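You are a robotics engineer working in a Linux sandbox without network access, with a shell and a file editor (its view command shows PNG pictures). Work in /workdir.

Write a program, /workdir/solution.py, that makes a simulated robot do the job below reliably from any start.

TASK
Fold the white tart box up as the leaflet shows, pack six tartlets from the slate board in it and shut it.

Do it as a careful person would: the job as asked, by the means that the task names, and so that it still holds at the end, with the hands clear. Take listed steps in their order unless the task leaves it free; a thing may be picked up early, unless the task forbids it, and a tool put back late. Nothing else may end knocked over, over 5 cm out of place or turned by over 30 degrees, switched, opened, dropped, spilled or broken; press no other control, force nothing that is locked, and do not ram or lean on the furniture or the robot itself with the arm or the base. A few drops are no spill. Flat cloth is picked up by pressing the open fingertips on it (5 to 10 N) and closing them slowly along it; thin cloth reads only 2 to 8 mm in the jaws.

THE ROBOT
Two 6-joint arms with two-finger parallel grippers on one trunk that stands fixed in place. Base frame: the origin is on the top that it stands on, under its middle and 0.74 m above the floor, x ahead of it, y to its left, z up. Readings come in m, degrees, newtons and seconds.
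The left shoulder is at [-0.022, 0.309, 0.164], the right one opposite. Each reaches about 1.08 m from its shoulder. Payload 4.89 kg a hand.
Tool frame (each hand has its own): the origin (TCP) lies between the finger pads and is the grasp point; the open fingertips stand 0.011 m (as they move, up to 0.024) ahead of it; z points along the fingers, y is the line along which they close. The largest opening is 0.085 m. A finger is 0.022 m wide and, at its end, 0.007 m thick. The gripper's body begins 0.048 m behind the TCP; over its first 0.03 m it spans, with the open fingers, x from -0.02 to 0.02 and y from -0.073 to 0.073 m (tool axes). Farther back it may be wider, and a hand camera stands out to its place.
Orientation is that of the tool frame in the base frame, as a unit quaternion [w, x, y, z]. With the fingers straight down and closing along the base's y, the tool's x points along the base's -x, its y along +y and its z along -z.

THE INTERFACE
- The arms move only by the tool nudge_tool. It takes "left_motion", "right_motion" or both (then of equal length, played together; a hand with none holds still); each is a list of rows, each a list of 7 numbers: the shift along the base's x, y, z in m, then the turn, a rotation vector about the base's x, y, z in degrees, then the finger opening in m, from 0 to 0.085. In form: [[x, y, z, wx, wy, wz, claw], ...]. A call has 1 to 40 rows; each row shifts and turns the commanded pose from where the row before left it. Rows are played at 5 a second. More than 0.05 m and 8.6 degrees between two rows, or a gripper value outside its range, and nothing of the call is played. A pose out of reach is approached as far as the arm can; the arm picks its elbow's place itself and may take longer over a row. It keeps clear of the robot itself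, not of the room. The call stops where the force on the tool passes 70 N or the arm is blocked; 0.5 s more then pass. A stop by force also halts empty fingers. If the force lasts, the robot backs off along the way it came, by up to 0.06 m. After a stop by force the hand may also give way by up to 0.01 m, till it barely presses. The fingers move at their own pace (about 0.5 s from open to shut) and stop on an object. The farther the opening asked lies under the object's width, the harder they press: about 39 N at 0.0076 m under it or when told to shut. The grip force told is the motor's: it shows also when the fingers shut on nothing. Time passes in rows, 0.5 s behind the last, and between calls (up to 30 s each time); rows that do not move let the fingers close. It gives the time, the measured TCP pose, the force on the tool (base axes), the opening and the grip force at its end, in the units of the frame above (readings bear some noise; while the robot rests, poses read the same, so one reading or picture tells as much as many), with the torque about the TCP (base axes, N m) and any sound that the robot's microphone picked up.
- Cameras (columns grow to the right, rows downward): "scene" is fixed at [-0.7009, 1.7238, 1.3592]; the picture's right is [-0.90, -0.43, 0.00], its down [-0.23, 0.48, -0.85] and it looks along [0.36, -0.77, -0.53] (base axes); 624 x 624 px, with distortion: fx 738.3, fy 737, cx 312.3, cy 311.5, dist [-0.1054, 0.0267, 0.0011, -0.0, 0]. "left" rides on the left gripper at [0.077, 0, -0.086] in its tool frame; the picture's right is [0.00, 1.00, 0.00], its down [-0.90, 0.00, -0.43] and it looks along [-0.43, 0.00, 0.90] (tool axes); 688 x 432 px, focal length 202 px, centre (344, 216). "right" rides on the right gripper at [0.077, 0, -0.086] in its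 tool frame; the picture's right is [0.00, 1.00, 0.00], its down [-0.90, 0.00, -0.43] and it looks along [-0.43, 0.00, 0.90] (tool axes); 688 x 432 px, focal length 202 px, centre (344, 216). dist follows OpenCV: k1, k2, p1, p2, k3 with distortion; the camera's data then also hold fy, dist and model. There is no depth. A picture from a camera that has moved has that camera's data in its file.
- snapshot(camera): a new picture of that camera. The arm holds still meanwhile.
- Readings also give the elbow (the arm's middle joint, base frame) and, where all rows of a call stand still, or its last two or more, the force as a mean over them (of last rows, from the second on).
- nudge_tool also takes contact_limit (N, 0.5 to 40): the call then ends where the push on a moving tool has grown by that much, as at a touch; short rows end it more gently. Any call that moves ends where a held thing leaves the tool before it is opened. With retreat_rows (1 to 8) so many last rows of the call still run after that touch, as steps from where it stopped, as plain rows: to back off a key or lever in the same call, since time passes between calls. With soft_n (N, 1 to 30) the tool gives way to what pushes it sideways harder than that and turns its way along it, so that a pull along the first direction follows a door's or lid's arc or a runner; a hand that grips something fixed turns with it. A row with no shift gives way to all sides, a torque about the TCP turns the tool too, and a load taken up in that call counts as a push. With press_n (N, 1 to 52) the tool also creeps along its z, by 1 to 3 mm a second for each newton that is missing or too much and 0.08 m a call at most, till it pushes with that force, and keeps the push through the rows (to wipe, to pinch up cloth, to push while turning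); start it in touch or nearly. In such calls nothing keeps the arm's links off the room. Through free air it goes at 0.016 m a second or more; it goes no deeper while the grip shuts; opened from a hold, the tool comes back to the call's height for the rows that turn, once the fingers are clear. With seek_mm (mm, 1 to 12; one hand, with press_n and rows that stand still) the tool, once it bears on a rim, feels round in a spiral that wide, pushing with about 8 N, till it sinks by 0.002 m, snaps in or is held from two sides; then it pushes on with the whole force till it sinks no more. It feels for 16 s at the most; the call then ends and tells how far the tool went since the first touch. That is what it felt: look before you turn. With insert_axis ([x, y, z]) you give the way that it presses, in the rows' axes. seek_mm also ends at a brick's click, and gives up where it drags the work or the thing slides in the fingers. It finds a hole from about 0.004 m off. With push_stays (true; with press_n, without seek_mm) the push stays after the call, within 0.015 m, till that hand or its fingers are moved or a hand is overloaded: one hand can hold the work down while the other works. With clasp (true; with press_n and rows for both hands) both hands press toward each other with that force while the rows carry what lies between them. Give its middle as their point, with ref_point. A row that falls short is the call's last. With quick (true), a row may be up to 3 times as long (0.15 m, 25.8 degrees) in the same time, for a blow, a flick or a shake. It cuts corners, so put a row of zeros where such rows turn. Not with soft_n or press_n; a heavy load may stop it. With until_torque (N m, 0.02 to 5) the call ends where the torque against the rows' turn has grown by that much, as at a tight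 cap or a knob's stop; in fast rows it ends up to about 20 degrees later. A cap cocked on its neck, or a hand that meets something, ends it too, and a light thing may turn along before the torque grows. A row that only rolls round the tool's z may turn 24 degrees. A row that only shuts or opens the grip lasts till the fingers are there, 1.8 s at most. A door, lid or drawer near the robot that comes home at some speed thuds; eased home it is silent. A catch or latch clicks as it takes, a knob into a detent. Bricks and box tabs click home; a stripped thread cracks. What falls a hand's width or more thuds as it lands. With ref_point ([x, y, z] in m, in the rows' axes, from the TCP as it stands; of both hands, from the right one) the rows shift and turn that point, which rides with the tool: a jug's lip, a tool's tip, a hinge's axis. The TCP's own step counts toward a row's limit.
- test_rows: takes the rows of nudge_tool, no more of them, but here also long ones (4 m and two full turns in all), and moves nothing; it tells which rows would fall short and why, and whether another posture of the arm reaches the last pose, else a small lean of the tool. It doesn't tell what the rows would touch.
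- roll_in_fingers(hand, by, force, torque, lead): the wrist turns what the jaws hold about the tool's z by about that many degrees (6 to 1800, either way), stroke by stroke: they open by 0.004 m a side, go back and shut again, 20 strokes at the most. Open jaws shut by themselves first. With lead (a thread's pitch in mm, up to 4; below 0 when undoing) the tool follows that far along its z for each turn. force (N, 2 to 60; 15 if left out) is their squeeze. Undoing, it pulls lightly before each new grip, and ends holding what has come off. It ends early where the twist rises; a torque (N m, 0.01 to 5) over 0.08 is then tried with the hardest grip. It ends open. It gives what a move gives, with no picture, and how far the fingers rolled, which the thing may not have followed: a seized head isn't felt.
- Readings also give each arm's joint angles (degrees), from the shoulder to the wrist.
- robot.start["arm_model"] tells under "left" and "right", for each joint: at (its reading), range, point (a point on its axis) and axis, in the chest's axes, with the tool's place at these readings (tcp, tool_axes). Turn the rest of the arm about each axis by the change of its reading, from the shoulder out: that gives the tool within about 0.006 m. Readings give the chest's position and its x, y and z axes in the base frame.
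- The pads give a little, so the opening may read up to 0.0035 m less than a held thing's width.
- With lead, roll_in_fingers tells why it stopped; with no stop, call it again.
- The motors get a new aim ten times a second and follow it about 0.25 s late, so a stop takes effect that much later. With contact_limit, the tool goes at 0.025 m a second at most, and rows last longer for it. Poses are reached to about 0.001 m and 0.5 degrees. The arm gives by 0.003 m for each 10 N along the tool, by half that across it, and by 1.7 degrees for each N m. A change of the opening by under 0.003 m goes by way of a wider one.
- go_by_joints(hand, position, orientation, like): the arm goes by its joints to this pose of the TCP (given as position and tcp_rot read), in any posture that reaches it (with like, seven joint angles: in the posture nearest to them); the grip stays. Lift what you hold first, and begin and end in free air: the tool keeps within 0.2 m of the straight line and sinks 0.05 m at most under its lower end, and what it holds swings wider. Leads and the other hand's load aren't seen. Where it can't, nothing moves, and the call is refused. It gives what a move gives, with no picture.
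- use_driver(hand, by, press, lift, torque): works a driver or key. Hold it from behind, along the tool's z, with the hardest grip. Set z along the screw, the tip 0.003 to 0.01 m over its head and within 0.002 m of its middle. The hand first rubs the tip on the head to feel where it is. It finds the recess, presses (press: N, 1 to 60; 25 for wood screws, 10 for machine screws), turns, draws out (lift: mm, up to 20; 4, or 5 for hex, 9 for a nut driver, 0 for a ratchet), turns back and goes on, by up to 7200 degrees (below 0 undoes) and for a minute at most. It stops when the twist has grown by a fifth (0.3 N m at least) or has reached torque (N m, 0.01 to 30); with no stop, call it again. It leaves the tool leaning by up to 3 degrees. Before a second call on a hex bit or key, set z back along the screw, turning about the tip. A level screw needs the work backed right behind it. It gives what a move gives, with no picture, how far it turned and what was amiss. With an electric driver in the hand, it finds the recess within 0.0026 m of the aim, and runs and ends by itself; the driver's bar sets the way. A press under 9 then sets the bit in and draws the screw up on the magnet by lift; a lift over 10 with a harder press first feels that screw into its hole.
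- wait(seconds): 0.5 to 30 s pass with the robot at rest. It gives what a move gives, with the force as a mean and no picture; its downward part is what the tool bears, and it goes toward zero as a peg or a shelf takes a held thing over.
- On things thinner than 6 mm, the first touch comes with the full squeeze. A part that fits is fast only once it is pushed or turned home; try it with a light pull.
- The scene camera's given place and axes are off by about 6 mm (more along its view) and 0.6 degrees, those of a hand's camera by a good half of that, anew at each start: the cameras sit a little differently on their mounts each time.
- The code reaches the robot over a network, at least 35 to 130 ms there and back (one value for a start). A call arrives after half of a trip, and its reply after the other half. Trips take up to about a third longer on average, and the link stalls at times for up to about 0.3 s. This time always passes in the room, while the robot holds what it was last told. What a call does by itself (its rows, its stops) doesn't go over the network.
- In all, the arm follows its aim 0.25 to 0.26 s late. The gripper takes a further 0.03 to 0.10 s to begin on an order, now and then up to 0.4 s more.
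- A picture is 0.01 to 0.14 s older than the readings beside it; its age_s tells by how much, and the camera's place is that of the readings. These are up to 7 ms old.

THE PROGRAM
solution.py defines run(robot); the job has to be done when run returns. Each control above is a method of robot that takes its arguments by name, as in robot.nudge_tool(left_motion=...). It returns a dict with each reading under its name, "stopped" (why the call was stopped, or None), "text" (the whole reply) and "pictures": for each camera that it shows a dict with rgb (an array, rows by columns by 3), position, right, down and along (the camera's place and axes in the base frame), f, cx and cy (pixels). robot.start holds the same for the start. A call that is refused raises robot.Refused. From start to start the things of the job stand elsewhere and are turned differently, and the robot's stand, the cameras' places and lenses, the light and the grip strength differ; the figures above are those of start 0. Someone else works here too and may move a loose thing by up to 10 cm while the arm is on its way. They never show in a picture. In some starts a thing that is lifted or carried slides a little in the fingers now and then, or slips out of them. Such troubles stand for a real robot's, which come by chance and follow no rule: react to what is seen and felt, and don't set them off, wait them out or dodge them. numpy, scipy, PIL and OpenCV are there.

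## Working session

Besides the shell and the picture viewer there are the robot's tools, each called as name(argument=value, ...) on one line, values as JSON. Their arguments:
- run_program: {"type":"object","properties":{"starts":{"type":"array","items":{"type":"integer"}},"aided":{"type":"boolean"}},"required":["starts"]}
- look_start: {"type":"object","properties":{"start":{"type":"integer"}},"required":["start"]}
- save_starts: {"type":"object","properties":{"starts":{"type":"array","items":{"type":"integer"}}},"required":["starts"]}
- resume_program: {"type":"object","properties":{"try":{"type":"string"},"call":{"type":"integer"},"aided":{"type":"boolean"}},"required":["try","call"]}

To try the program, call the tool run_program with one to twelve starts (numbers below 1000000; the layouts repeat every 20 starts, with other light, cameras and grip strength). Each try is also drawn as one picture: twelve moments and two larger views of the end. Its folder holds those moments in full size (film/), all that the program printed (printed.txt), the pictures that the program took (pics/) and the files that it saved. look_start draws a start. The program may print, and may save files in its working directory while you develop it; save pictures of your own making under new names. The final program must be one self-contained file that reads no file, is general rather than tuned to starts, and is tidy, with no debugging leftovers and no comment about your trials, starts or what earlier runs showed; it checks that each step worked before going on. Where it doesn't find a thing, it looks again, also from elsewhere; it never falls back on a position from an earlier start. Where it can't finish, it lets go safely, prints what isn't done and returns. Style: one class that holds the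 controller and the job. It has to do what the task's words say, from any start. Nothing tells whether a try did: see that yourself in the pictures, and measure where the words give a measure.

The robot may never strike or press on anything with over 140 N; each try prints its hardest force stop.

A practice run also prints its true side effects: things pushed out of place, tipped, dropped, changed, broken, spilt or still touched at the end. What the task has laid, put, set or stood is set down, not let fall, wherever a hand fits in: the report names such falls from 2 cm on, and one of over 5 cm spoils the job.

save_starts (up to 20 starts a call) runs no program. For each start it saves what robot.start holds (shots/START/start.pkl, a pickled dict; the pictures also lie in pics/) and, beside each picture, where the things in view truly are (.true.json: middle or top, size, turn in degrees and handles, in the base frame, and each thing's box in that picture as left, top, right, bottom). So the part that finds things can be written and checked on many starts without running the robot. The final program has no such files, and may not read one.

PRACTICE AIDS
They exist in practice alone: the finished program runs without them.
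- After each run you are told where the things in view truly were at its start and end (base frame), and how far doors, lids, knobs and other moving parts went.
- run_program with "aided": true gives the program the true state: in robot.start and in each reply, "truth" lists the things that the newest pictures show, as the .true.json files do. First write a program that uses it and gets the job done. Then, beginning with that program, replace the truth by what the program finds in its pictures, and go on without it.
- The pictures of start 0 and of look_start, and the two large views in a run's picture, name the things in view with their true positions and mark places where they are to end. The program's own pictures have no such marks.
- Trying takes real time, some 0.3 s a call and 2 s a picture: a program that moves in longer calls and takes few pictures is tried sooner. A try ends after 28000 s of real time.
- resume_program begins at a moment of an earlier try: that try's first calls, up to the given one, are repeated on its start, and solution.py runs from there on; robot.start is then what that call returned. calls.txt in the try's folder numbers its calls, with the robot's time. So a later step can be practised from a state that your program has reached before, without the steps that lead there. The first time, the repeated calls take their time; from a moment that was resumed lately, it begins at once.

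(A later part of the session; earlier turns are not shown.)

```bash
cd /workdir; cat src/3_walls.py
```

```text
    # ----- Moving and holding the blank -----

    def unturned(self, place, lean, roll):
        """Place, lean and roll that are given along the work frame's axes, in the box frame."""
        return spin(place, -self.box[2]), spin(lean, -self.box[2]), roll - self.box[2]

    def touch_down(self, hand, place, lean, roll):
        """Sets shut fingers on the card."""
        self.travel(hand, self.at((*place, 14), lean, roll), 110)
        touched = not self.move(hand, self.at((*place, -3), lean, roll), step=2, contact_limit=3)
        self.check(touched, "the fingers do not meet the card")

    def hold(self, hand, place, lean, roll, newtons):
        self.touch_down(hand, place, lean, roll)
        self.move(hand, rest=4, press_n=newtons, insert_axis=[0, 0, -1], push_stays=True)

    def stand_back(self):
        """Takes the far hand off the box, to where it sees it."""
        if self.aim[FAR][2] < 100:
            self.lift(FAR, 70)
        self.travel(FAR, np.array([170, -20, 150, 0, -20, 90, 0.0]))

    def station(self, x, y, yaw):
        """A working place for the box, a little farther out where the leaflet stands behind the mast."""
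        return np.array([x + 12.0 * self.mirrored, y, yaw])

    def off_station(self, station, reach=5, swing=2.5):
        return np.linalg.norm(self.box[:2] - station[:2]) > reach or abs(self.box[2] - station[2]) > swing

    def drag_blank(self, goal):
        """Drags the flat blank under a leaning fingertip to where both hands reach round it."""
        for _ in range(8):
            way = (goal - self.box[:2]) / 0.85
            if np.linalg.norm(way) < 8:
                return
            way *= min(1, 90 / np.linalg.norm(way))
            self.touch_down(FAR, *self.unturned((np.clip(170 - self.box[0], 10, 70), -45), (15, 0), 0))
            self.move(FAR, self.shifted(FAR, dz=-4), self.shifted(FAR, *way, -4), step=4, rest=1)
            self.move(FAR, self.shifted(FAR, dz=25), step=10)
            self.box[:2] += 0.85 * way
            self.travel(FAR, np.array([170, 130, 190, 0, 0, 90, 0.0]))
            self.locate(reach=25)
        raise RuntimeError("the blank does not follow the finger")

    def slide(self, station, along=0, by_way_of=()):
        """Takes the box by its right side with the near hand and sets it at a station."""
        for _ in range(3):
            if not self.off_station(station):
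                return
            self.stand_back()

            def astride(opening, height=22):
                return self.at((110, along, height), (10, 0), -90, opening)

            self.travel(NEAR, astride(34, 65), 110)
            self.locate()
            self.move(NEAR, astride(34, 65), astride(34), step=15, rest=1)
            self.grip(NEAR, 0)
            path = []
            for goal in (*by_way_of, station):
                for self.box in np.linspace(self.box, goal, 4)[1:]:
                    path.append(astride(0))
            if self.opening(NEAR) > 1.5:
                self.move(NEAR, *path, step=8, turn_step=2, rest=2)
            self.grip(NEAR, 30, rest=1)
            self.lift(NEAR, 50)
            self.locate()
            by_way_of = ()
        self.check(not self.off_station(station, 8, 4), "the box does not follow the hand")

    # ----- Sides, ears and front wall -----

    def edge_pose(self, out, hinge, along, radius, angle, lean, roll, under=0):
        """Shut fingers whose leading edge is at a point of a base panel that stands at an angle."""
        out, (c, s) = np.array(out, float), cs(angle)
        point = (hinge + radius * c + under * s) * out + along * np.abs(out[::-1])
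        pose = self.at((*point, HALF_CARD + radius * s - under * c), lean * out, roll)
        width = attitude(pose)[:, 0]
        pose[:3] += 11 * width * np.sign(width[:2] @ spin(out, self.box[2]))
        return pose

    def catch_edge(self, hand, pose, width, out, push):
        """Sets the fingertips on the table and against a flat panel's edge. Gives the edge's offset and the height."""
        self.move(hand, raised(pose(width + 7, 0, 2), 10), step=20, rest=1)
        height, radius = -2.5, width - 3
        for _ in range(5):
            self.move(hand, raised(pose(width + 7, 0, 2), height), step=3, rest=2)
            felt = self.force(hand)[2]
            if 1 < felt < 6:
                break
            height += (felt - 3) / 3.5 if felt > 1 else -1
        for _ in range(6):
            self.move(hand, raised(pose(radius, 0, 2), height), step=1.5, rest=2)
            felt = self.force(hand)[:2] @ out
            if abs(felt - push) < 2.5:
                return radius + felt / 2.3 - width, height
            radius -= np.clip((push - felt) / 2.5, -2, 3)
        raise RuntimeError("the fingers do not catch the card's edge")

    def fold_side(self, side):
        name, out, offset = named(side, "side"), np.array([side, 0]), 0

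        def pose(radius, angle, lean, under=0):
            along, roll = (10, 0) if side > 0 else (-22, -180)
            return self.edge_pose(out, 106.5 + offset, along, radius, angle, lean, roll, under)

        if side < 0:
            self.slide(self.station(106, 195, 0), 10)
        self.stand_back()
        self.travel(NEAR, raised(pose(52, 0, 2), 70), 120)
        self.hold(FAR, *(self.unturned((0, -52), (8, -25), 90) if side > 0 else ((20, -52), (18, -20), 45)), 35)
        self.locate()
        if self.folds[name] < 9:
            offset, height = self.catch_edge(NEAR, pose, 45.2, out, 10)
            self.move(NEAR, *[raised(pose(37.8, angle, min(15, 2 + 0.6 * angle)), height)
                              for angle in (0, 8, 14, 20, 26, 32, 38, 44)], step=2, rest=2)
            self.move(NEAR, raised(pose(46, 20, 10), -2), raised(pose(50, 0, 8), 3), step=4)
        else:
            self.move(NEAR, raised(pose(54, 0, 8), 3), step=10, rest=1)
        self.move(NEAR, raised(pose(38, 0, 10), 3), step=3, rest=2)
        offset -= 2
        self.move(NEAR, *[pose(40 - angle / 10, angle, 12) for angle in (10, 20, 30, 40)], step=2.5, rest=2)
        self.move(NEAR, *[pose(radius, angle, 10) for radius, angle in ((36, 50), (35, 60), (34, 70), (33, 85))],
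                  *[pose(33, angle, 6, HALF_CARD) for angle in (105, 120, 132)], pose(33, 140, 4), step=3, rest=6)
        self.move(NEAR, *[pose(36, angle, 8, HALF_CARD) for angle in (130, 110, 90, 75)],
                  raised(pose(45, 70, 8), 30), raised(pose(45, 70, 8), 70), step=8, rest=1)
        self.confirm(name, 80, 68, 100)

    def ear_pose(self, side, end, angle, returning=False):
        """One finger behind an ear that stands at an angle; the other stays outside the side wall."""
        lean = [np.interp(angle, [0, 30, 60, 90, 150], column) for column in zip(*EAR_LEANS[side, end])]
        roll = 90 if (side, end) == (1, -1) else -90
        axes, (c, s) = attitude([0, 0, 0, *lean, roll]), cs(angle)
        finger, rise = -side * np.sign(axes[0, 1]), -30 / axes[2, 2]
        corners = np.array([axes @ [x, finger * y, -z] for x in (-11, 11)
                            for y, z in ((0, 0), (7, 0), (12, 8), (12, rise), (0, rise))])[:, :2]
        along, behind = np.array([-side * s, end * c]), np.array([side * c, end * s])
        depth = corners @ behind
        touch = np.average(corners, axis=0, weights=np.exp(-(depth - depth.min()) / 2))
        tip = (np.array([106.5 * side, 78.2 * end]) + along * (np.interp(angle, [90, 150], [30, 36]) - touch @ along)
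               + behind * (HALF_CARD - depth.min()))
        outside = 112 if returning else np.interp(angle, [115, 150], [126, 109.5])
        opening = max(outside - side * tip[0], 0) * np.clip(angle / 35 - 1, 0, 1)
        return self.at((*tip, 14), lean, roll, opening, finger)

    def fold_ear(self, side, end):
        name, hand = named(side, "back ear" if end > 0 else "front ear"), FAR if (side, end) == (1, -1) else NEAR
        if (side, end) == (-1, 1):
            self.slide((130, 174, 19), 10, [(132, 195, 5)])
        else:
            self.slide((110, 205, -10), -10, [(132, 195, 5)] if self.box[2] > 5 else [])
        if hand == FAR:
            self.stand_back()
            self.hold(NEAR, (-50, 20), (10, -20), 45, 20)
        self.travel(hand, raised(self.ear_pose(side, end, -36), 60), 110)
        if hand == NEAR and self.aim[FAR][2] > 60:
            self.hold(FAR, *(((40, -50), (0, -30), 90) if (side, end) == (-1, 1) else ((70, -105), (10, -30), 180)), 20)
        self.locate()
        self.move(hand, raised(self.ear_pose(side, end, -36), 45), self.ear_pose(side, end, -36), step=10)
        self.move(hand, *[self.ear_pose(side, end, angle) for angle in range(-20, 91, 10)], step=6, rest=2)
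        self.move(hand, *[self.ear_pose(side, end, angle) for angle in np.linspace(100, 165, 7)], step=4, rest=6)
        self.move(hand, *[self.ear_pose(side, end, angle, True) for angle in (150, 135, 120, 110, 100, 90, 80, 74)],
                  raised(self.ear_pose(side, end, 74, True), 65), step=8, rest=1)
        self.confirm(name, 87, 74, 105)

    def raise_front(self):
        out, offset = np.array([0, -1]), 0

        def pose(radius, angle, lean):
            return self.edge_pose(out, 81.5 + offset, 0, radius, angle, lean, 90)

        self.travel(FAR, raised(pose(100, 0, 2), 70), 120)
        self.locate()
        offset, height = self.catch_edge(FAR, pose, 93.5, out, 12)
        self.move(FAR, raised(pose(85.3, 0, 2), height), step=1.5, rest=1)
        self.move(FAR, *[raised(pose(*point), height) for point in (
            (85.3, 3, 5), (85.3, 6, 9), (84.8, 9, 13), (84.3, 12, 16), (83, 15, 18), (81, 18, 20), (78, 22, 20),
            (75, 26, 20))], step=1.5, rest=2)
        self.move(FAR, pose(84, 16, 20), pose(96, 8, 18), raised(pose(99, 0, 14), 5), step=4)
        offset = offset / 2 - 2
        self.move(FAR, raised(pose(84, 0, 14), 5), step=3, rest=2)
        for path in (((81, 7), (78.5, 15), (76.5, 30)), ((75, 45), (75, 60)), ((76, 75), (77, 95))):
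            self.move(FAR, *[pose(*point, 26) for point in path], step=3, rest=2)

    def roll_front(self):
        """One finger turns the inner wall down over the ears while the other backs the front wall."""
        def sweep(*path, step=3):
            self.move(FAR, *[self.at((0, v, z), (0, -lean), 180, (v - outer) / cs(lean)[0] if outer else 0, -1)
                             for v, z, lean, outer in path], step=step, rest=2)

        sweep((-98, 75, 18, 0), step=5)
        sweep((-80, 79, 18, 0), (-68, 76, 15, 0), (-65, 65, 10, 0), (-67, 53, 3, 0), (-73, 47, 0, 0), (-72, 36, 0, 0))
        sweep((-64, 47, 0, 0), (-58, 53, 0, 0), step=5)
        sweep((-56, 52, -5, -99))
        sweep((-54, 49, 12, -97), (-52, 44, 12, -85))
        sweep((-50, 30, 6, -83), (-46, 16, 0, -83), (-46, 5, 0, -83))
        sweep((-60, 5, 0, -83), (-68, 5, 0, -83), step=2)
        sweep((-74, 5, 0, -82), (-79, 5, 0, -79), step=2)

    def lock_front(self):
        """Presses the rolled wall down till its tabs are in their slots."""
        def above(v, z, opening=0):
            return self.at((0, v, z), (0, 0), 180, opening)

        self.move(FAR, above(-79, 6, 22), rest=1)
        self.move(FAR, above(-78, 60, 20), above(-76, 58), step=10, rest=1)
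        for height in (42, 36):
            self.move(FAR, above(-76, height), step=3, rest=2)
        self.move(FAR, above(-76, 60), step=8, rest=1)

    def fold_front(self):
        self.stand_back()
        if self.aim[NEAR][2] < 60:
            self.lift(NEAR)
        self.slide((130, 205, 0))
        self.hold(NEAR, (65, 40), (28, 0), 0, 35)
        self.raise_front()
        self.roll_front()
        self.lock_front()
        self.folds.update({name: 90.0 for name in PANELS if name.endswith(("side", "ear", "top", "inner"))})
        self.lift(FAR, 50)
        self.confirm("front", 90, 84, 96)
```

```bash
cd /workdir; cat src/4_lid.py src/5_job.py; cat dev/harness.py dev/build.py
```

```text
    # ----- Back wall, lid, wings and flap -----

    def wall_pose(self, hand, opening=0, height=14, tilt=0):
        """Fingers astride the front wall, with the box tilted about that wall's foot."""
        along, lean, roll = WALL_GRIP[hand]
        axes = turn((1, 0, 0), tilt)
        return self.at(axes @ [0, 4.8, height] + [along, -83, 0],
                       *lean_and_roll(axes @ attitude([0, 0, 0, *lean, roll]), roll), opening)

    def take_wall(self, hand, height=14):
        self.travel(hand, self.wall_pose(hand, 30, 70), 110)
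        self.locate()
        self.move(hand, self.wall_pose(hand, 30, 60), self.wall_pose(hand, 30, height), step=12, rest=1)
        self.grip(hand, 0)
        self.check(7 < self.opening(hand) < 12, "the fingers miss the front wall")

    def leave_wall(self, hand):
        self.grip(hand, 28, rest=1)
        self.move(hand, self.wall_pose(hand, 28, 84), step=15)

    def carry(self, hand, *stations):
        path = []
        for station in stations:
            for self.box in np.linspace(self.box, station, 3)[1:]:
                path.append(self.wall_pose(hand))
        self.move(hand, *path, step=10, turn_step=2, rest=2)

    def panel_pose(self, panel, folds, point, lean, roll, opening, finger=0, twist=0):
        """Fingers that reach along a panel from the flap's end and close across it, at a point of the flat blank."""
        axes, shift = panel_frames({**self.folds, **folds})[panel]
        c, s = cs(lean)
        along, across = np.array([-s, -c, 0]), -UP if abs(roll) < 90 else UP
        tool = axes @ turn((0, 1, 0), twist) @ np.column_stack([np.cross(across, along), across, along])
        return self.at(axes @ np.array(point, float) + shift, *lean_and_roll(tool, roll), opening, finger)

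    def slot_pose(self, side, tilt, back, lid, lean, along=215, opening=10, out=0):
        """Fingers that take a flat wing loosely between them from its side."""
        point = side * (np.interp(lean, [15, 60], [124, 113]) + out), along, HALF_CARD
        return self.panel_pose(named(side, "wing"), {"base": tilt, "back": back, "lid": lid}, point,
                               side * lean, 0 if side > 0 else -180, opening)

    def wing_pose(self, side, angle, opening=0, out=0):
        name = named(side, "wing")
        return self.panel_pose(name, {name: angle}, (126 * side, 241 + out, HALF_CARD), 18 * side,
                               0 if side > 0 else -180, opening)

    def raise_lid(self):
        """Tilts the box to get at a wing, swings the lid up by it, and leaves each hand holding a wing."""
        side = 1 if self.mirrored else -1
        hand, other = (FAR, NEAR) if self.mirrored else (NEAR, FAR)
        self.lift(NEAR, 100)
        self.take_wall(FAR)
        self.carry(FAR, (155, 130, 4), (157, 75, 2))
        if self.mirrored:
            self.leave_wall(FAR)
            self.travel(FAR, np.array([330, -120, 250, 0, 0, 90, 60.0]))
            self.take_wall(NEAR)
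        self.carry(other, LID_START[self.mirrored])
        self.move(other, *[self.wall_pose(other, tilt=tilt) for tilt in (7, 14, 21, 28)], turn_step=4, rest=2)
        first = 28, -17, -10, 90
        beside = self.slot_pose(side, *first, opening=60, out=46)
        self.travel(hand, np.array([380 if self.mirrored else 20, 140, 300, 0, 0, beside[5], 60]), 300)
        self.move(hand, raised(beside, 80), beside, rest=1)
        self.settle(hand)
        self.move(hand, self.slot_pose(side, *first, opening=60), step=12, rest=1)
        self.grip(hand, 10, rest=1)
        path = (21, -4, -3, 90), (14, 8, 4, 88), (7, 18, 8, 85), (0, 28, 10, 80), (0, 45, 10, 70)
        self.play({hand: [self.slot_pose(side, *point) for point in path],
                   other: [self.wall_pose(other, tilt=point[0]) for point in path]}, step=10, turn_step=5)
        paths = {hand: [], other: []}
        for self.box, point in zip(np.linspace(self.box, LID_STATION[self.mirrored], 5)[1:],
                                   ((56, 10, 58, 222), (67, 10, 45, 229), (75, 10, 30, 235), (82, 10, 15, 241))):
            paths[hand].append(self.slot_pose(side, 0, *point))
            paths[other].append(self.wall_pose(other))
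        self.play(paths, step=10, turn_step=5)
        self.folds.update(back=75, lid=10)
        self.move(hand, self.wing_pose(side, 0, 10), self.wing_pose(side, 0), step=8, rest=2)
        self.check(1.5 < self.opening(hand) < 6, "the lid has not come up")
        self.leave_wall(other)
        self.travel(other, self.wing_pose(-side, 0, 50, 60), 250)
        self.move(other, self.wing_pose(-side, 0, 50), step=12, rest=1)
        self.grip(other, 0)
        self.check(1.5 < self.opening(other) < 6, "the fingers miss the second wing")
        self.box = np.array(LID_STATION[False], float)
        self.play({FAR: [self.wing_pose(1, 0)], NEAR: [self.wing_pose(-1, 0)]}, step=2, turn_step=0.5, rest=1)

    def pinch_pose(self, side, angle, wider=0, out=0):
        """One fingertip's corner on the outside of a wing that stands at an angle, the other behind the lid."""
        deep = (side < 0) * np.clip((angle - 125) / 45, 0, 1)
        lean, twist = 32 + 18 * deep, np.interp(angle, [120, 140, 170], [28, 25, 0])
        (c, s), (c_twist, s_twist) = cs(angle), cs(twist)
        across, inward = np.array([s_twist, c_twist]), np.array([-c_twist, s_twist])
        radius = np.interp(angle, [105, 135, 170], [29, 33, 35]) + 15 * deep
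        corner = min(radius, 35.5) * np.array([c, s]) + HALF_CARD * np.array([s, -c]) + max(radius - 35.5, 0) * inward
        opening = (corner[1] + HALF_CARD + np.interp(angle, [38, 75, 95], [10, 5, 0])) / c_twist
        middle = corner - across * opening / 2 - inward * 11 * cs(lean)[0]
        point = side * (103 + middle[0] + 0.3 * out), 240 - 18 * deep + out, HALF_CARD + middle[1]
        return self.panel_pose("lid", {}, point, side * lean, 0 if side > 0 else -180, max(opening + wider, 0),
                               twist=side * twist)

    def fold_wing(self, side):
        """Turns the held wing in, then pinches it flat on the lid so that its crease keeps the bend."""
        hand = FAR if side > 0 else NEAR
        self.move(hand, *[self.wing_pose(side, angle) for angle in np.linspace(0, 114, 16)[1:]], rest=2)
        self.move(hand, *[self.wing_pose(side, angle) for angle in (100, 86, 72, 58)], rest=1)
        self.grip(hand, 24, rest=1)
        self.move(hand, self.wing_pose(side, 58, 24, 80), self.pinch_pose(side, 38, 4, 80), step=20, rest=1)
        self.move(hand, self.pinch_pose(side, 38, 4), step=12, rest=1)
        for angles in ((50, 62, 75, 85, 95), (105, 120), (135, 150, 160, 170)):
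            self.move(hand, *[self.pinch_pose(side, angle) for angle in angles], step=3, turn_step=3, rest=2)
        self.move(hand, self.pinch_pose(side, 176, -10), rest=8)
        self.check(6 < self.opening(hand) < 12, "a wing does not fold")
        self.folds[named(side, "wing")] = 170

    def flap_pose(self, angle, opening=0, out=0, lean=-10):
        return self.panel_pose("flap", {"flap": angle}, (55, 294 + out, HALF_CARD), lean, 180, opening)

    def fold_wings(self):
        self.fold_wing(1)
        self.move(FAR, *[self.pinch_pose(1, angle) for angle in (170, 150, 135, 120, 105, 90)],
                  self.pinch_pose(1, 72, 6), step=5, turn_step=5, rest=1)
        self.move(FAR, self.pinch_pose(1, 72, 6, 90), step=20)
        self.folds["right wing"] = 96
        self.travel(FAR, self.flap_pose(0, 44, 45, 18), 290)
        self.move(FAR, self.flap_pose(0, 44, 0, 18), step=12, rest=1)
        self.grip(FAR, 0)
        self.check(1.5 < self.opening(FAR) < 6, "the fingers miss the flap")
        self.fold_wing(-1)

    def fold_flap(self):
        """Leans the lid back a little, to make room for the hand, and creases the flap."""
        self.folds.update(back=64, lid=6)
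        self.play({NEAR: [self.pinch_pose(-1, 176, -10)], FAR: [self.flap_pose(0, 0, 0, 18)]}, step=6, turn_step=3)
        self.move(FAR, self.flap_pose(0, 16, 0, 18), self.flap_pose(0, 16), self.flap_pose(0), rest=2)
        self.move(FAR, *[self.flap_pose(angle) for angle in np.linspace(0, 105, 15)[1:]], rest=4)
        self.check(1.5 < self.opening(FAR) < 6, "the flap has left the fingers")
        self.move(FAR, *[self.flap_pose(angle) for angle in np.linspace(105, 54, 8)[1:]], rest=1)
        self.grip(FAR, 24)
        self.move(FAR, self.flap_pose(54, 24, 50), step=15)
        self.folds["flap"] = 54

    # ----- Packing -----

    @staticmethod
    def tart_pose(place, height, roll, tilt, opening):
        return hand_pose([*place, height + abs(tilt) / 9], tilt * np.array(cs(roll)), roll, opening)

    @staticmethod
    def pick_plan(place):
        """Roll and tilt at which the far hand reaches a place, clear of its own shoulder and of the mast."""
        def merit(plan):
            roll, tilt = plan
            axis = np.array(cs(roll)) * cs(tilt)[1]
            room = min(np.linalg.norm(place + 266 * axis - FAR_FOOT) - 280,
                       *(np.linalg.norm(place + length * axis) - 100 for length in (120, 266)), 0)
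            return 3 * room - tilt - 0.02 * abs(roll - 30)

        return max(((roll, tilt) for roll in range(-40, 181, 10) for tilt in range(0, 31, 3)), key=merit)

    def pack_one(self, place, slot, spare):
        goal, set_roll, set_tilt = slot
        roll, tilt = self.pick_plan(place)
        self.travel(FAR, self.tart_pose(place, 60, roll, tilt, 66), 130)
        place = min(self.find_tartlets(), key=lambda found: np.linalg.norm(found - place))
        self.move(FAR, self.tart_pose(place, 50, roll, tilt, 66), self.tart_pose(place, 18, roll, tilt, 66), step=8, rest=1)
        self.grip(FAR, 43, rest=3)
        if tilt - set_tilt > 9:
            new_roll, new_tilt = self.pick_plan(spare)
            self.move(FAR, self.tart_pose(place, 50, roll, tilt, 43), self.tart_pose(spare, 50, new_roll, tilt, 43),
                      self.tart_pose(spare, 24, new_roll, tilt, 43), step=20, carrying=True)
            self.move(FAR, self.tart_pose(spare, 17, new_roll, tilt, 43), step=3, rest=1)
            place, roll = spare, new_roll
            self.move(FAR, self.tart_pose(place, 17, roll, tilt, 60), self.tart_pose(place, 18, roll, new_tilt, 60), turn_step=6)
            tilt = new_tilt
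            self.grip(FAR, 43, rest=3)
        goal, gate = (self.box[:2] + spin(point, self.box[2]) for point in (goal, (20, -110)))
        set_roll += self.box[2]
        self.move(FAR, self.tart_pose(place, 80, roll, tilt, 43), self.tart_pose(gate, 80, set_roll, set_tilt, 43),
                  *[self.tart_pose(goal, height, set_roll, set_tilt, 43) for height in (75, 16)], step=25, rest=1, carrying=True)
        self.move(FAR, self.tart_pose(goal, 9, set_roll, set_tilt, 43), step=3, rest=2)
        self.grip(FAR, 56, rest=1)
        self.move(FAR, self.tart_pose(goal, 70, set_roll, set_tilt, 56), self.tart_pose(gate, 90, set_roll, set_tilt, 56), step=20)

    def pack(self):
        spare = None
        for slot in PLACES:
            self.travel(FAR, np.array([175, -90, 170, 0, 0, 180, 66.0]), 280 if spare is None else 130)
            self.locate()
            place = min(self.find_tartlets(), key=lambda found: (self.pick_plan(found)[1], -found[1]))
            spare = place if spare is None else spare
            self.pack_one(place, slot, spare)

    # ----- Shutting -----

    def backrest_pose(self, opening, out=0):
        """The near hand with its rear finger behind the lid."""
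        return self.panel_pose("lid", {}, (-66 - 0.77 * out, 222 + 0.64 * out, 0), -50, -180, opening, -1)

    def lid_pose(self, back, lid, lean, opening=75, behind=0, beyond=0):
        """The far hand with its rear fingertip on the outside of the lid, near the flap."""
        axes, shift = panel_frames({"back": back, "lid": lid})["lid"]
        c, s = cs(max(90 - lean, back + lid))
        reach = beyond - np.interp(lid, [40, 60], [24, 32])
        tip = axes @ [35, 280, 0] + shift + reach * np.array([0, c, s]) + behind * np.array([0, s, -c])
        return self.at(tip, (0, lean), 180, opening, -1)

    def tuck_pose(self, lid, flap, radius, lean):
        """The far hand with its front fingertip on the flap and its rear one on the lid."""
        axes, shift = panel_frames({"back": 90, "lid": lid, "flap": flap})["flap"]
        c, s = cs(flap)
        opening = (radius * s + HALF_CARD * (1 - c)) / cs(90 - lid - lean)[1]
        return self.at(axes @ [35, 280 + radius, 0] + shift, (0, lean), 180, opening, 1)

    def shut(self):
        self.take_wall(FAR, 26)
        self.move(NEAR, self.backrest_pose(30), self.backrest_pose(64), step=2, rest=2)
        self.folds["left wing"] = 103
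        self.leave_wall(FAR)
        self.locate()
        self.travel(FAR, self.lid_pose(64, 6, -5, behind=12, beyond=65), 280)
        self.move(FAR, self.lid_pose(64, 6, -5, behind=12), step=12)
        self.move(FAR, self.lid_pose(64, 6, -15, behind=3), self.lid_pose(70, 8, -25), step=5, turn_step=5, rest=1)
        self.grip(NEAR, 85, rest=1)
        self.move(NEAR, self.backrest_pose(85, 100), raised(self.backrest_pose(85, 100), 40), step=20)
        self.move(FAR, *[self.lid_pose(*point) for point in (
            (78, 12, -38), (84, 18, -42), (87, 30, -42), (89, 40, -38), (89, 50, -33), (89, 65, -28))],
            step=8, turn_step=4, rest=2)
        self.folds.update(back=90, lid=62)
        self.travel(NEAR, self.at((-30, 108, 15), (0, 0), -90), 200)
        self.locate()
        self.move(NEAR, self.at((-30, 94, 15), (0, 0), -90), step=4, rest=2)
        self.move(FAR, self.lid_pose(90, 65, -10, 72), self.lid_pose(90, 65, 5, 66), step=6, turn_step=6, rest=1)
        for path in (((65, 35, 28, 5), (65, 54, 26, 2), (65, 80, 23, -3)), ((67, 100, 21, -8), (69, 120, 20, -14)),
                     ((71, 135, 20, -20),), ((78, 132, 19, -22), (82, 125, 17, -22))):
            self.move(FAR, *[self.tuck_pose(*point) for point in path], step=3, turn_step=3, rest=2)
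        self.move(FAR, self.lid_pose(90, 82, -20, 50), self.lid_pose(90, 83, 10, 50), step=3, turn_step=5, rest=2)
        self.move(FAR, self.lid_pose(90, 88, 10, 50), self.lid_pose(90, 91, 10, 50), step=3, rest=3)
        self.play({FAR: [self.shifted(FAR, dz=20), self.shifted(FAR, dz=120)],
                   NEAR: [self.shifted(NEAR, dy=15), self.shifted(NEAR, dy=15, dz=120)]}, step=10, rest=2)
        self.folds.update(back=89, flap=88)
        self.confirm("lid", 92, 87, 97)

    # ----- The job -----

    def survey(self):
        """Finds the blank and sets up the work frame."""
        self.play({hand: [np.array([*self.aim[hand][:2], 370, 0, 0, 0, 0])] for hand in HANDS})
        self.play({NEAR: [np.array([290, 190, 360, 0, 0, -90, 0.0])], FAR: [np.array([290, -190, 360, 0, 0, 90, 0.0])]}, rest=1)
        self.find_blank()
        self.play({NEAR: [NEAR_PARK], FAR: [np.array([170, 130, 250, 0, 0, 90, 0.0])]}, rest=1)
        self.locate(reach=25)

    def learn_cameras(self):
        """Looks at the flat blank from three sides with each hand, to learn how the cameras sit."""
        views = []
        for hand, places in ((FAR, ((150, 120, 190, 90), (150, 140, 220, 0), (110, 130, 220, 180))),
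                             (NEAR, ((200, 150, 200, -90), (110, 140, 220, -180), (150, 150, 220, 0)))):
            if hand == NEAR:
                self.travel(FAR, np.array([200, -120, 220, 0, 0, 90, 0.0]))
            for x, y, z, roll in places:
                self.move(hand, np.array([x, y, z, 0, 0, roll, 0.0]), rest=2)
                views.append(self.view(hand))
        self.calibrate(views)
        self.travel(NEAR, np.array([240, 190, 200, 0, 0, 0, 0.0]))

    def steps(self):
        return [
            ("finding the blank", self.survey),
            ("placing the blank", lambda: self.drag_blank(self.station(103, 195, 0)[:2])),
            ("measuring the blank", self.learn_cameras),
            ("folding up the first side", lambda: self.fold_side(1)),
            ("folding up the second side", lambda: self.fold_side(-1)),
            ("folding in the first ear", lambda: self.fold_ear(-1, 1)),
            ("folding in the second ear", lambda: self.fold_ear(1, 1)),
            ("folding in the third ear", lambda: self.fold_ear(-1, -1)),
            ("folding in the fourth ear", lambda: self.fold_ear(1, -1)),
            ("rolling the front wall", self.fold_front),
            ("raising the back wall and lid", self.raise_lid),
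            ("folding in the wings", self.fold_wings),
            ("folding in the flap", self.fold_flap),
            ("packing the tartlets", self.pack),
            ("shutting the box", self.shut),
        ]


WALL_GRIP = {FAR: (45, (10, 0), 180), NEAR: (-58, (-6, 0), -180)}
LID_START = {False: (157, 28, 0), True: (221, 61, -21)}
LID_STATION = {False: (160, 46, 0), True: (167, 42, -2)}
import sys; sys.path.insert(0,'/workdir/dev')
import build,pickle,inspect,traceback,time,numpy as np
from lib import SHORT
job=build.load(); NEAR,FAR=job.NEAR,job.FAR; spin=job.spin
SH={'FW':'front','WT':'top','IW':'inner','BW':'back','LID':'lid','FL':'flap','RS':'right side','LS':'left side','RF':'right front ear','LF':'left front ear','RB':'right back ear','LB':'left back ear','RW':'right wing','LW':'left wing'}
PIV={'RS':(106.5,0),'LS':(-106.5,0),'FW':(0,-81.5),'BW':(0,81.5)}
def r1(x): return np.round(x,1).tolist()
class Logged(job.TartBoxJob):
    """Logs every call against the truth."""
    def __init__(s,robot):
        super().__init__(robot); s.n=0; s.out=open('calls.log','w',buffering=1); s.truth=robot.start.get('truth',[]); s.shots=[]; s.last={}; s.tbox=None; s.marks={}
    def say(s,*a): print(*a,file=s.out)
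    def parts(s):
        o={}
        for t in s.truth:
            if 'now' in t:
                k=SHORT.get(t['name'][15:],t['name'])
                if s.mirrored and k in('RS','LS','RF','LF','RB','LB','LW','RW'): k={'R':'L','L':'R'}[k[0]]+k[1]
                o[k]=t
        return o
    def truebox(s):
        b=[t for t in s.truth if t['name']=='white tart box']
        if not b: return None
        b=b[0]; c=np.array(b['centre'][:2])*1000*s.mirror[:2]; yaw=(360-b['yaw'])%360-180 if s.mirrored else b['yaw']
        P=s.parts(); A=[(0,0)];Bq=[c]
        for k,v in PIV.items():
            if k in P: A.append(v);Bq.append(np.array(P[k]['pivot'][:2])*1000*s.mirror[:2])
        A=np.array([spin(a,yaw) for a in A]);Bq=np.array(Bq); a=A-A.mean(0);q=Bq-Bq.mean(0)
        d=np.degrees((a[:,0]*q[:,1]-a[:,1]*q[:,0]).sum()/((a*a).sum()+50**2)); s.tilt=b['tilt']
        return np.array([*(Bq.mean(0)-spin(A.mean(0),d)),yaw+d])
    def changes(s):
        out=[]
        for k,t in s.parts().items():
            if abs(t['now']-s.last.get(k,0))>=1.5: out.append(f"{k}={t['now']:.0f}"); s.last[k]=t['now']
        b=s.truebox()
        if b is not None and (s.tbox is None or np.abs(b-s.tbox).max()>0.9): out.append(f'box{r1(b)}'+(f't{s.tilt}' if s.tilt else '')); s.tbox=b
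        return ' '.join(out)
    def where(s):
        fr=[f for f in inspect.stack(0) if f.filename=='job.py' and f.function not in('move','play','<lambda>','send','<listcomp>','run','work')]
        return '<'.join(f.function for f in fr[:2])+(f':{fr[0].lineno}' if fr else '')
    def send(s,poses,options):
        h0=len(s.heard); super().send(poses,options); s.n+=1; s.truth=s.reply.get('truth',[]); txt=''
        for h,part in poses.items():
            p=s.measured(h); tip=p[:3]+job.attitude(p)@job.tip_offset(p[6],0); miss=np.linalg.norm(p[:3]-part[-1][:3])
            txt+=f" {h[0]}{np.round([*spin(tip[:2]-s.box[:2],-s.box[2]),tip[2]]).astype(int).tolist()} F{np.round(s.force(h)).astype(int).tolist()} w{p[6]:.1f}"+(f' miss{miss:.0f}' if miss>4 else '')
        st=s.reply['stopped']; ex=[l[:150] for l in s.reply['text'].split('\n') if l and not l.startswith(('left','right','time_s','chest','head pan','stopped in','stops so'))]
        s.say(s.n,s.where(),txt.replace(', ',','),s.changes(),('!! '+st[17:90]) if st else '',*ex)
    def shot(s,hand,kind):
        r=s.robot.snapshot(camera=s.arm[hand]); s.n+=1; s.truth=r.get('truth',[]); pic=r['pictures'][s.arm[hand]]
        s.shots.append(dict(n=s.n,kind=kind,where=s.where(),hand=hand,arm=s.arm[hand],mirrored=s.mirrored,cam={k:v for k,v in pic.items() if k!='rgb'},box=s.box.copy(),folds=dict(s.folds),tbox=s.truebox(),tilt=getattr(s,'tilt',0),
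            tfolds={SH[k]:t['now'] for k,t in s.parts().items()},tarts=s.truetarts(),poses={h:s.measured(h) for h in(NEAR,FAR)},joints={h:s.reading(h,'joint angles') for h in(NEAR,FAR)}))
        return r
    def truetarts(s): return [np.array(t['centre'])*1000*s.mirror for t in s.truth if t['name']=='tartlet']
    def mark(s,name):
        pickle.dump({k:getattr(s,k) for k in s.KEEP if hasattr(s,k)},open(f'state_{s.n}.pkl','wb')); s.say(f'== {name} (from call {s.n}, {s.reply["time_s"]} s)')
    KEEP=('aim','box','folds','mounts','mirrored','n','last')
    def restore(s,path):
        d=pickle.load(open(path,'rb')); s.face(d['mirrored']); s.__dict__.update(d)
    def go(s,first=0,last=99):
        t0=time.time(); name=None
        try:
            for i,(name,step) in enumerate(s.steps()):
                if first<=i<=last: s.mark(f'{i} {name}'); step()
            print('done',end=' ')
        except Exception as e:
            s.say(traceback.format_exc()); print('FAILED',name,repr(e),'call',s.n,end=' ')
        pickle.dump(s.shots,open('shots.pkl','wb')); print(round(time.time()-t0),'s real')
class Aided(Logged):
    def view(s,hand): s.shot(hand,'calibrate')
    def calibrate(s,views): s.box=s.truebox()
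    def find_blank(s):
        for h in(NEAR,FAR): s.shot(h,'find')
        b=[x['tbox'] for x in s.shots if x['tbox'] is not None]; s.face(b[0][1]<0)
    def locate(s,reach=0,kind='locate'):
        for h in(NEAR,FAR): s.shot(h,kind)
        b=[x['tbox'] for x in s.shots[-2:] if x['tbox'] is not None]
        if b: s.say('   locate',r1(np.mean(b,0)),'was',r1(s.box)); s.box=np.mean(b,0)
    def confirm(s,name,expected,low,high):
        s.folds[name]=expected; s.locate(kind='confirm '+name); a=[x['tfolds'][name] for x in s.shots[-2:] if name in x['tfolds']]
        if a: s.folds[name]=a[0]; s.check(low<=a[0]<=high,f'{name} {a[0]}')
    def find_tartlets(s):
        s.shot(FAR,'tartlets'); return [t[:2] for t in s.truetarts() if t[1]<s.box[1]-90]
import glob
def source(): return ''.join(open(f).read() for f in sorted(glob.glob('/workdir/src/[0-9]_*.py')))
def load():
    import types,sys,linecache
    m=types.ModuleType('job'); src=source(); linecache.cache['job.py']=(len(src),None,src.splitlines(True),'job.py'); exec(compile(src,'job.py','exec'),m.__dict__); sys.modules['job']=m; return m
```

```bash
cd /workdir; ls runs/055_start3; sed -n '95,115p' runs/055_start3/calls.log | cut -c1-220; echo; sed -n '78,88p' runs/055_start11/calls.log | cut -c1-220
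```

```text
calls.log
calls.txt
film
film.png
pics
printed.txt
shots.pkl
solution.py
state_0.pkl
state_39.pkl
state_55.pkl
state_7.pkl
state_79.pkl
106 touch_down<hold:272  f[21,-53,5] F[0,-1,1] w0.2 miss8  !! (right hand): the force on the tool changed by as much as was asked; the 
107 hold<fold_side:277  f[21,-53,3] F[-1,-5,25] w0.2  
   locate [104.4, 194.4, 0.3] was [104.4, 194.4, 0.3]
110 catch_edge<fold_side:346  n[-171,-23,11] F[0,0,0] w0.4  
111 catch_edge<fold_side:349  n[-171,-23,0] F[0,-1,0] w0.4  !! (left hand): the force on the tool passed its limit at 70 N (the readings
Traceback (most recent call last):
  File "/workdir/dev/harness.py", line 63, in go
    if first<=i<=last: s.mark(f'{i} {name}'); step()
                                              ~~~~^^
  File "job.py", line 757, in <lambda>
    ("folding up the second side", lambda: self.fold_side(-1)),
                                           ~~~~~~~~~~~~~~^^^^
  File "job.py", line 376, in fold_side
    offset, height = self.catch_edge(NEAR, pose, 45.2, out, 10)
                     ~~~~~~~~~~~~~~~^^^^^^^^^^^^^^^^^^^^^^^^^^^
  File "job.py", line 349, in catch_edge
    self.move(hand, raised(pose(width + 7, 0, 2), height), step=3, rest=2)
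    ~~~~~~~~~^^^^^^^^^^^^^^^^^^^^^^^^^^^^^^^^^^^^^^^^^^^^^^^^^^^^^^^^^^^^^
  File "job.py", line 205, in move
    return self.play({hand: path}, **options)
           ~~~~~~~~~^^^^^^^^^^^^^^^^^^^^^^^^^

  File "/workdir/dev/harness.py", line 63, in go
    if first<=i<=last: s.mark(f'{i} {name}'); step()
                                              ~~~~^^
  File "job.py", line 756, in <lambda>
    ("folding up the first side", lambda: self.fold_side(1)),
                                          ~~~~~~~~~~~~~~^^^
  File "job.py", line 376, in fold_side
    offset, height = self.catch_edge(NEAR, pose, 45.2, out, 10)
                     ~~~~~~~~~~~~~~~^^^^^^^^^^^^^^^^^^^^^^^^^^^
  File "job.py", line 349, in catch_edge
    self.move(hand, raised(pose(width + 7, 0, 2), height), step=3, rest=2)
```

```bash
cd /workdir; grep -h '!! ' runs/055_start{3,11}/calls.log | tail -3 | cut -c1-400; grep -n "^11[01] \|^8[45] " runs/055_start{3,11}/calls.txt | cut -c1-600; sed -n '56,80p' runs/055_start11/calls.log | cut -c1-170
```

```text
35 touch_down<drag_blank:272  f[51,-49,6] F[0,0,0] w0.1 miss9  !! (right hand): the force on the tool changed by as much as was asked; the 
80 touch_down<hold:272  f[-4,-51,8] F[0,0,1] w0.1 miss11  !! (right hand): the force on the tool changed by as much as was asked; the 
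85 catch_edge<fold_side:349  n[170,11,0] F[-3,2,13] w0.0  !! (left hand): the force on the tool passed its limit at 70 N (the readings
runs/055_start3/calls.txt:84:84 140.9 s nudge_tool
runs/055_start3/calls.txt:85:85 141.9 s nudge_tool
runs/055_start3/calls.txt:110:110 175.2 s nudge_tool
runs/055_start3/calls.txt:111:111 176.8 s nudge_tool
runs/055_start11/calls.txt:84:84 130.7 s nudge_tool
runs/055_start11/calls.txt:85:85 132.6 s nudge_tool
64 settle<travel:221  f[47,-212,126] F[0,0,0] w0.1  
65 settle<travel:225  f[47,-212,128] F[0,0,0] w0.1  
66 travel<fold_side:252  n[168,10,97] F[-1,-1,-1] w0.0  
67 settle<travel:221  n[168,10,97] F[0,0,0] w0.0  
68 settle<travel:225  n[171,10,95] F[0,0,0] w0.0  
69 settle<travel:221  n[171,10,95] F[0,0,0] w0.0  
70 settle<travel:225  n[170,12,96] F[0,1,0] w0.0  
71 settle<travel:221  n[170,12,96] F[0,0,0] w0.0  
72 settle<travel:225  n[170,11,96] F[-1,0,0] w0.0  
73 travel<fold_side:255  n[169,10,70] F[0,-1,1] w0.0  
74 travel<touch_down:252  f[-4,-50,88] F[0,0,1] w0.1  
75 settle<travel:221  f[-3,-50,88] F[0,0,0] w0.1  
76 settle<travel:225  f[-5,-52,88] F[0,-1,-1] w0.1  
77 travel<touch_down:255  f[-4,-54,13] F[0,0,0] w0.1  
78 settle<travel:221  f[-4,-54,13] F[0,0,0] w0.1  
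79 settle<travel:225  f[-5,-51,15] F[1,0,1] w0.1  
80 touch_down<hold:272  f[-4,-51,8] F[0,0,1] w0.1 miss11  !! (right hand): the force on the tool changed by as much as was asked; the 
81 hold<fold_side:277  f[-3,-51,7] F[-4,-5,26] w0.1  
   locate [107.0, 195.4, 4.7] was [107.0, 195.4, 4.7]
84 catch_edge<fold_side:346  n[170,12,11] F[1,0,1] w0.0  
85 catch_edge<fold_side:349  n[170,11,0] F[-3,2,13] w0.0  !! (left hand): the force on the tool passed its limit at 70 N (the readings
Traceback (most recent call last):
  File "/workdir/dev/harness.py", line 63, in go
    if first<=i<=last: s.mark(f'{i} {name}'); step()
                                              ~~~~^^
```

```bash
cd /workdir; awk '/== 3 /,/== 5 /' runs/055_start1/calls.log | cut -c1-170
```

```text
== 3 folding up the first side (from call 47, 75.6 s)
48 travel<stand_back:252  f[138,-169,129] F[0,0,1] w0.0 miss5  
49 settle<travel:221  f[138,-169,129] F[0,0,0] w0.0 miss5  
50 settle<travel:225  f[144,-167,127] F[0,0,0] w0.0  
51 settle<travel:221  f[144,-167,127] F[0,0,0] w0.0  
52 settle<travel:225  f[142,-167,127] F[-1,0,0] w0.0  
53 travel<fold_side:252  n[167,8,94] F[0,0,0] w0.3  
54 settle<travel:221  n[167,8,94] F[0,0,0] w0.3  
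55 settle<travel:225  n[168,10,96] F[0,0,0] w0.3  
56 travel<fold_side:255  n[169,10,72] F[0,0,0] w0.3  
57 travel<touch_down:252  f[24,-45,90] F[0,0,0] w0.0  
58 settle<travel:221  f[24,-45,90] F[0,0,0] w0.0  
59 settle<travel:225  f[21,-47,88] F[0,0,0] w0.0  
60 travel<touch_down:255  f[18,-48,12] F[1,1,1] w0.0  
61 settle<travel:221  f[18,-48,12] F[0,0,0] w0.0  
62 settle<travel:225  f[22,-48,14] F[-1,1,0] w0.0  
63 touch_down<hold:272  f[23,-48,8] F[0,0,0] w0.0 miss11  !! (right hand): the force on the tool changed by as much as was asked; the 
64 hold<fold_side:277  f[23,-48,7] F[-1,-6,26] w0.0  
   locate [108.2, 198.2, -23.9] was [108.2, 198.3, -23.9]
67 catch_edge<fold_side:346  n[169,9,12] F[-1,0,-1] w0.3  
68 catch_edge<fold_side:349  n[169,9,0] F[0,0,0] w0.3  
69 catch_edge<fold_side:349  n[169,9,0] F[-1,0,3] w0.3  
70 catch_edge<fold_side:355  n[162,11,1] F[10,0,0] w0.3 miss4  
71 fold_side:377  n[151,11,25] F[14,6,5] w0.3 miss7 RS=35 box[107.0, 199.4, -23.3] 
72 fold_side:379  n[168,11,4] F[0,0,1] w0.3 RS=14 
73 fold_side:382  n[158,12,5] F[7,2,1] w0.3  
74 fold_side:384  n[146,10,24] F[8,2,1] w0.3 RS=46 
75 fold_side:385  n[92,11,26] F[6,1,3] w0.3 RS=136 RF=-3 RB=-3 
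76 fold_side:387  n[131,10,113] F[-1,0,0] w0.3 RF=-1 RS=73 RB=-1 
   locate [107.0, 200.0, -23.1] was [108.2, 198.2, -23.9]
== 4 folding up the second side (from call 78, 127.0 s)
79 lift<stand_back:229  f[24,-50,63] F[0,1,1] w0.0 miss14  
80 settle<lift:221  f[24,-50,63] F[0,0,0] w0.0 miss14  
81 settle<lift:225  f[24,-48,76] F[0,0,0] w0.0  
82 settle<lift:221  f[24,-48,76] F[0,0,0] w0.0  
83 travel<stand_back:252  f[140,-169,130] F[1,0,0] w0.0  
84 settle<travel:221  f[140,-169,130] F[0,0,0] w0.0  
85 settle<travel:225  f[141,-170,126] F[0,0,0] w0.0  
86 travel<slide:252  n[110,11,88] F[1,0,1] w34.2  
87 travel<slide:255  n[110,11,64] F[-1,0,0] w34.2  
   locate [107.3, 199.0, -23.3] was [107.0, 200.0, -23.1]
90 slide<fold_side:319  n[110,11,22] F[0,0,0] w34.2  
91 grip<slide:211  n[110,11,21] F[0,0,0] w2.9 RS=80 
92 slide<fold_side:326  n[109,10,22] F[0,0,0] w2.9 box[105.4, 194.4, -0.3] 
93 grip<slide:211  n[109,10,22] F[0,0,0] w30.1 RS=73 
94 lift<slide:229  n[109,10,74] F[-1,0,0] w30.1  
95 settle<lift:221  n[109,10,73] F[0,0,0] w30.1  
96 settle<lift:225  n[112,10,72] F[0,0,-2] w30.1  
97 settle<lift:221  n[112,10,72] F[0,0,0] w30.1  
98 settle<lift:225  n[110,10,72] F[0,-1,0] w30.1  
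   locate [105.1, 194.3, -0.1] was [106.0, 195.0, 0.0]
101 travel<stand_back:252  f[65,-206,126] F[0,0,0] w0.0  
102 travel<fold_side:252  n[-169,-22,96] F[0,0,-1] w0.1  
103 travel<fold_side:255  n[-171,-23,72] F[-1,0,-1] w0.1  
104 settle<travel:221  n[-171,-23,72] F[0,0,0] w0.1  
105 settle<travel:225  n[-169,-21,70] F[1,0,0] w0.1  
106 travel<touch_down:252  f[20,-52,85] F[0,0,0] w0.0  
107 settle<travel:221  f[20,-52,85] F[0,0,0] w0.0  
108 settle<travel:225  f[20,-52,90] F[0,0,0] w0.0  
109 travel<touch_down:255  f[18,-54,15] F[0,0,0] w0.0  
110 settle<travel:221  f[18,-54,15] F[0,0,0] w0.0  
111 settle<travel:225  f[21,-52,14] F[0,0,1] w0.0  
112 touch_down<hold:272  f[22,-50,5] F[-1,0,1] w0.0 miss8  !! (right hand): the force on the tool changed by as much as was asked; the 
113 hold<fold_side:277  f[22,-50,3] F[-4,-6,26] w0.0  
   locate [105.6, 194.4, -0.3] was [105.1, 194.3, -0.1]
116 catch_edge<fold_side:346  n[-168,-22,9] F[0,0,0] w0.1  
117 catch_edge<fold_side:349  n[-168,-22,0] F[2,0,6] w0.1  
118 catch_edge<fold_side:349  n[-168,-22,0] F[2,0,6] w0.1  
119 catch_edge<fold_side:349  n[-168,-22,0] F[2,-1,3] w0.1  
120 catch_edge<fold_side:355  n[-162,-21,0] F[-8,-1,1] w0.1  
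121 fold_side:377  n[-148,-20,26] F[-18,4,7] w0.1 LS=38 box[109.6, 195.2, -0.5] 
122 fold_side:379  n[-168,-21,2] F[0,0,-1] w0.1 LS=15 
123 fold_side:382  n[-156,-22,2] F[-1,0,0] w0.1  
124 fold_side:384  n[-144,-21,22] F[-9,-1,2] w0.1 LS=44 
125 fold_side:385  n[-92,-22,23] F[-5,-1,5] w0.1 LS=136 LF=-4 LB=-4 
126 fold_side:387  n[-130,-21,112] F[0,-1,-1] w0.1 LS=73 LF=-1 LB=-1 
   locate [109.6, 195.4, -0.7] was [105.6, 194.4, -0.3]
== 5 folding in the first ear (from call 128, 205.6 s)
```

```bash
cd /workdir; awk '/== 5 /,/== 10 /' runs/055_start1/calls.log | grep -v "settle\|stand_back" | cut -c1-170 | head -90
```

```text
== 5 folding in the first ear (from call 128, 205.6 s)
133 travel<slide:252  n[111,10,88] F[0,0,0] w34.6  
134 travel<slide:255  n[110,9,64] F[0,0,-1] w34.6  
   locate [109.2, 194.6, -0.8] was [109.6, 195.4, -0.7]
137 slide<fold_ear:319  n[111,11,23] F[-1,1,0] w34.6  
138 grip<slide:211  n[111,11,22] F[0,0,1] w3.0 RS=80 
139 slide<fold_ear:326  n[112,10,23] F[0,0,0] w3.0 box[131.2, 175.1, 18.4] 
140 grip<slide:211  n[112,10,24] F[0,0,0] w30.0 RS=73 
141 lift<slide:229  n[112,9,73] F[0,0,0] w30.0  
   locate [131.2, 174.8, 18.4] was [130.0, 174.0, 19.0]
146 travel<fold_ear:252  n[-137,94,88] F[1,0,-1] w0.0  
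149 travel<fold_ear:255  n[-132,93,73] F[0,0,0] w0.0  
152 travel<touch_down:252  f[42,-50,90] F[0,0,0] w0.0  
155 travel<touch_down:255  f[37,-48,15] F[0,0,-1] w0.0  
158 touch_down<hold:272  f[41,-51,8] F[0,0,1] w0.0 miss11  !! (right hand): the force on the tool changed by as much as was asked; the 
159 hold<fold_ear:277  f[41,-51,8] F[-3,-2,18] w0.0  
   locate [132.0, 175.0, 18.6] was [131.2, 174.8, 18.4]
162 fold_ear:421  n[-132,95,15] F[0,0,0] w0.0  
163 fold_ear:422  n[-99,93,6] F[-3,2,5] w54.5 LB=92 LS=79 
164 fold_ear:423  n[-98,61,12] F[-2,2,-1] w20.4 LB=156 LS=81 box[132.8, 175.4, 18.3] 
165 fold_ear:424  n[-96,101,73] F[0,1,0] w30.4 LB=80 LS=68 
   locate [133.0, 175.6, 18.2] was [132.0, 175.0, 18.6]
== 6 folding in the second ear (from call 167, 264.1 s)
174 travel<slide:252  n[111,-9,86] F[0,1,0] w33.6  
177 travel<slide:255  n[110,-9,65] F[0,0,0] w33.6  
   locate [132.9, 175.5, 18.1] was [133.0, 175.6, 18.2]
180 slide<fold_ear:319  n[109,-10,21] F[0,1,0] w33.6  
181 grip<slide:211  n[109,-10,20] F[0,0,1] w2.6 RS=80 
182 slide<fold_ear:326  n[111,-11,24] F[0,0,0] w2.6 box[110.6, 204.0, -9.7]t1 
183 grip<slide:211  n[111,-11,24] F[0,0,0] w29.9 RS=73 
184 lift<slide:229  n[109,-10,73] F[1,-1,0] w29.9  
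   locate [110.0, 203.8, -9.8] was [110.0, 205.0, -10.0]
187 travel<fold_ear:252  n[137,92,89] F[0,1,-1] w0.2  
192 travel<fold_ear:255  n[136,94,76] F[-1,0,0] w0.2  
195 travel<touch_down:252  f[71,-102,91] F[0,-1,0] w0.0 LF=1 
198 travel<touch_down:255  f[70,-108,15] F[0,1,0] w0.0  
201 touch_down<hold:272  f[70,-104,7] F[0,0,1] w0.0 miss10  !! (right hand): the force on the tool changed by as much as was asked; the 
202 hold<fold_ear:277  f[70,-103,5] F[-3,-2,16] w0.0  
   locate [110.7, 203.7, -9.6] was [110.0, 203.8, -9.8]
205 fold_ear:421  n[136,93,14] F[1,0,0] w0.2  
206 fold_ear:422  n[101,96,11] F[0,0,0] w47.3 RB=89 RS=80 
207 fold_ear:423  n[101,59,12] F[0,0,0] w18.3 RB=157 RS=78 
208 fold_ear:424  n[98,102,75] F[0,0,0] w27.6 RB=84 RS=73 
   locate [109.7, 203.4, -9.4] was [110.7, 203.7, -9.6]
== 7 folding in the third ear (from call 210, 325.9 s)
211 travel<fold_ear:252  n[-137,-90,87] F[-1,0,0] w0.0 box[109.6, 203.2, -9.3] 
212 travel<fold_ear:255  n[-137,-90,75] F[0,1,1] w0.0  
   locate [109.5, 203.1, -9.2] was [109.7, 203.4, -9.4]
215 fold_ear:421  n[-136,-90,14] F[-1,-1,1] w0.0  
216 fold_ear:422  n[-105,-91,12] F[-1,-1,0] w44.2 LF=89 LS=77 
217 fold_ear:423  n[-101,-53,14] F[0,-1,0] w17.2 LF=158 LS=83 box[111.0, 204.0, -9.8] 
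218 fold_ear:424  n[-100,-99,78] F[0,1,0] w25.5 LF=85 LS=73 
   locate [111.0, 203.8, -9.8] was [109.5, 203.1, -9.2]
== 8 folding in the fourth ear (from call 220, 345.9 s)
229 travel<touch_down:252  n[-52,21,89] F[0,0,0] w0.0  
232 travel<touch_down:255  n[-50,21,13] F[0,1,-1] w0.0  
235 touch_down<hold:272  n[-49,18,5] F[0,0,2] w0.0 miss9  !! (left hand): the force on the tool changed by as much as was asked; the c
236 hold<fold_ear:277  n[-49,18,4] F[-1,1,17] w0.0  
237 travel<fold_ear:252  f[134,-86,87] F[0,1,0] w0.0  
238 travel<fold_ear:255  f[135,-86,74] F[0,0,0] w0.0  
   locate [110.2, 203.2, -9.7] was [111.0, 203.8, -9.8]
241 fold_ear:421  f[135,-85,15] F[0,0,1] w0.0  
242 fold_ear:422  f[105,-90,12] F[0,-1,0] w45.1 RF=91 RS=77 
243 fold_ear:423  f[102,-49,14] F[0,-1,0] w16.9 RF=161 RS=84 
244 fold_ear:424  f[98,-99,77] F[0,-1,0] w27.3 RF=87 RS=74 box[110.2, 203.0, -9.7] 
   locate [110.2, 203.0, -9.7] was [110.2, 203.2, -9.7]
== 9 rolling the front wall (from call 246, 390.5 s)
248 lift<fold_front:229  n[-48,19,58] F[0,1,0] w0.0 miss6  
252 travel<slide:252  n[109,1,87] F[0,0,0] w34.5  
255 travel<slide:255  n[110,0,65] F[-1,-1,0] w34.5  
   locate [110.3, 203.0, -9.7] was [110.2, 203.0, -9.7]
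258 slide<fold_front:319  n[110,0,22] F[0,0,0] w34.5  
259 grip<slide:211  n[110,0,21] F[0,0,1] w2.8 RS=80 
260 slide<fold_front:326  n[109,-1,22] F[0,0,0] w2.8 box[129.4, 205.1, -0.2] 
261 grip<slide:211  n[109,-1,23] F[0,0,0] w29.8 RS=74 
262 lift<slide:229  n[108,-1,76] F[0,1,0] w29.8 miss4  
   locate [129.1, 205.0, 0.0] was [130.0, 205.0, 0.0]
269 travel<touch_down:252  n[67,41,89] F[-1,0,-1] w0.0  
272 travel<touch_down:255  n[63,40,14] F[-1,1,0] w0.0  
275 touch_down<hold:272  n[66,41,8] F[1,0,1] w0.0 miss11  !! (left hand): the force on the tool changed by as much as was asked; the c
276 hold<fold_front:277  n[66,41,7] F[-4,2,28] w0.0  
277 travel<raise_front:252  f[-1,-192,96] F[0,0,0] w0.0  
278 travel<raise_front:255  f[-1,-192,71] F[0,1,0] w0.0  
   locate [129.4, 204.6, -0.3] was [129.1, 205.0, 0.0]
281 catch_edge<raise_front:346  f[2,-191,11] F[0,0,0] w0.0  
282 catch_edge<raise_front:349  f[0,-192,0] F[0,-2,6] w0.0  
283 catch_edge<raise_front:355  f[0,-187,0] F[-1,-15,7] w0.0  
284 catch_edge<raise_front:355  f[0,-187,0] F[-1,-11,9] w0.0  
285 raise_front<fold_front:437  f[0,-186,0] F[-3,-22,11] w0.0 miss5 box[129.9, 206.1, -0.7] 
286 raise_front<fold_front:438  f[-1,-167,31] F[-9,-19,16] w0.0 miss5 IW=42 WT=9 box[130.9, 208.6, -1.4] 
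```

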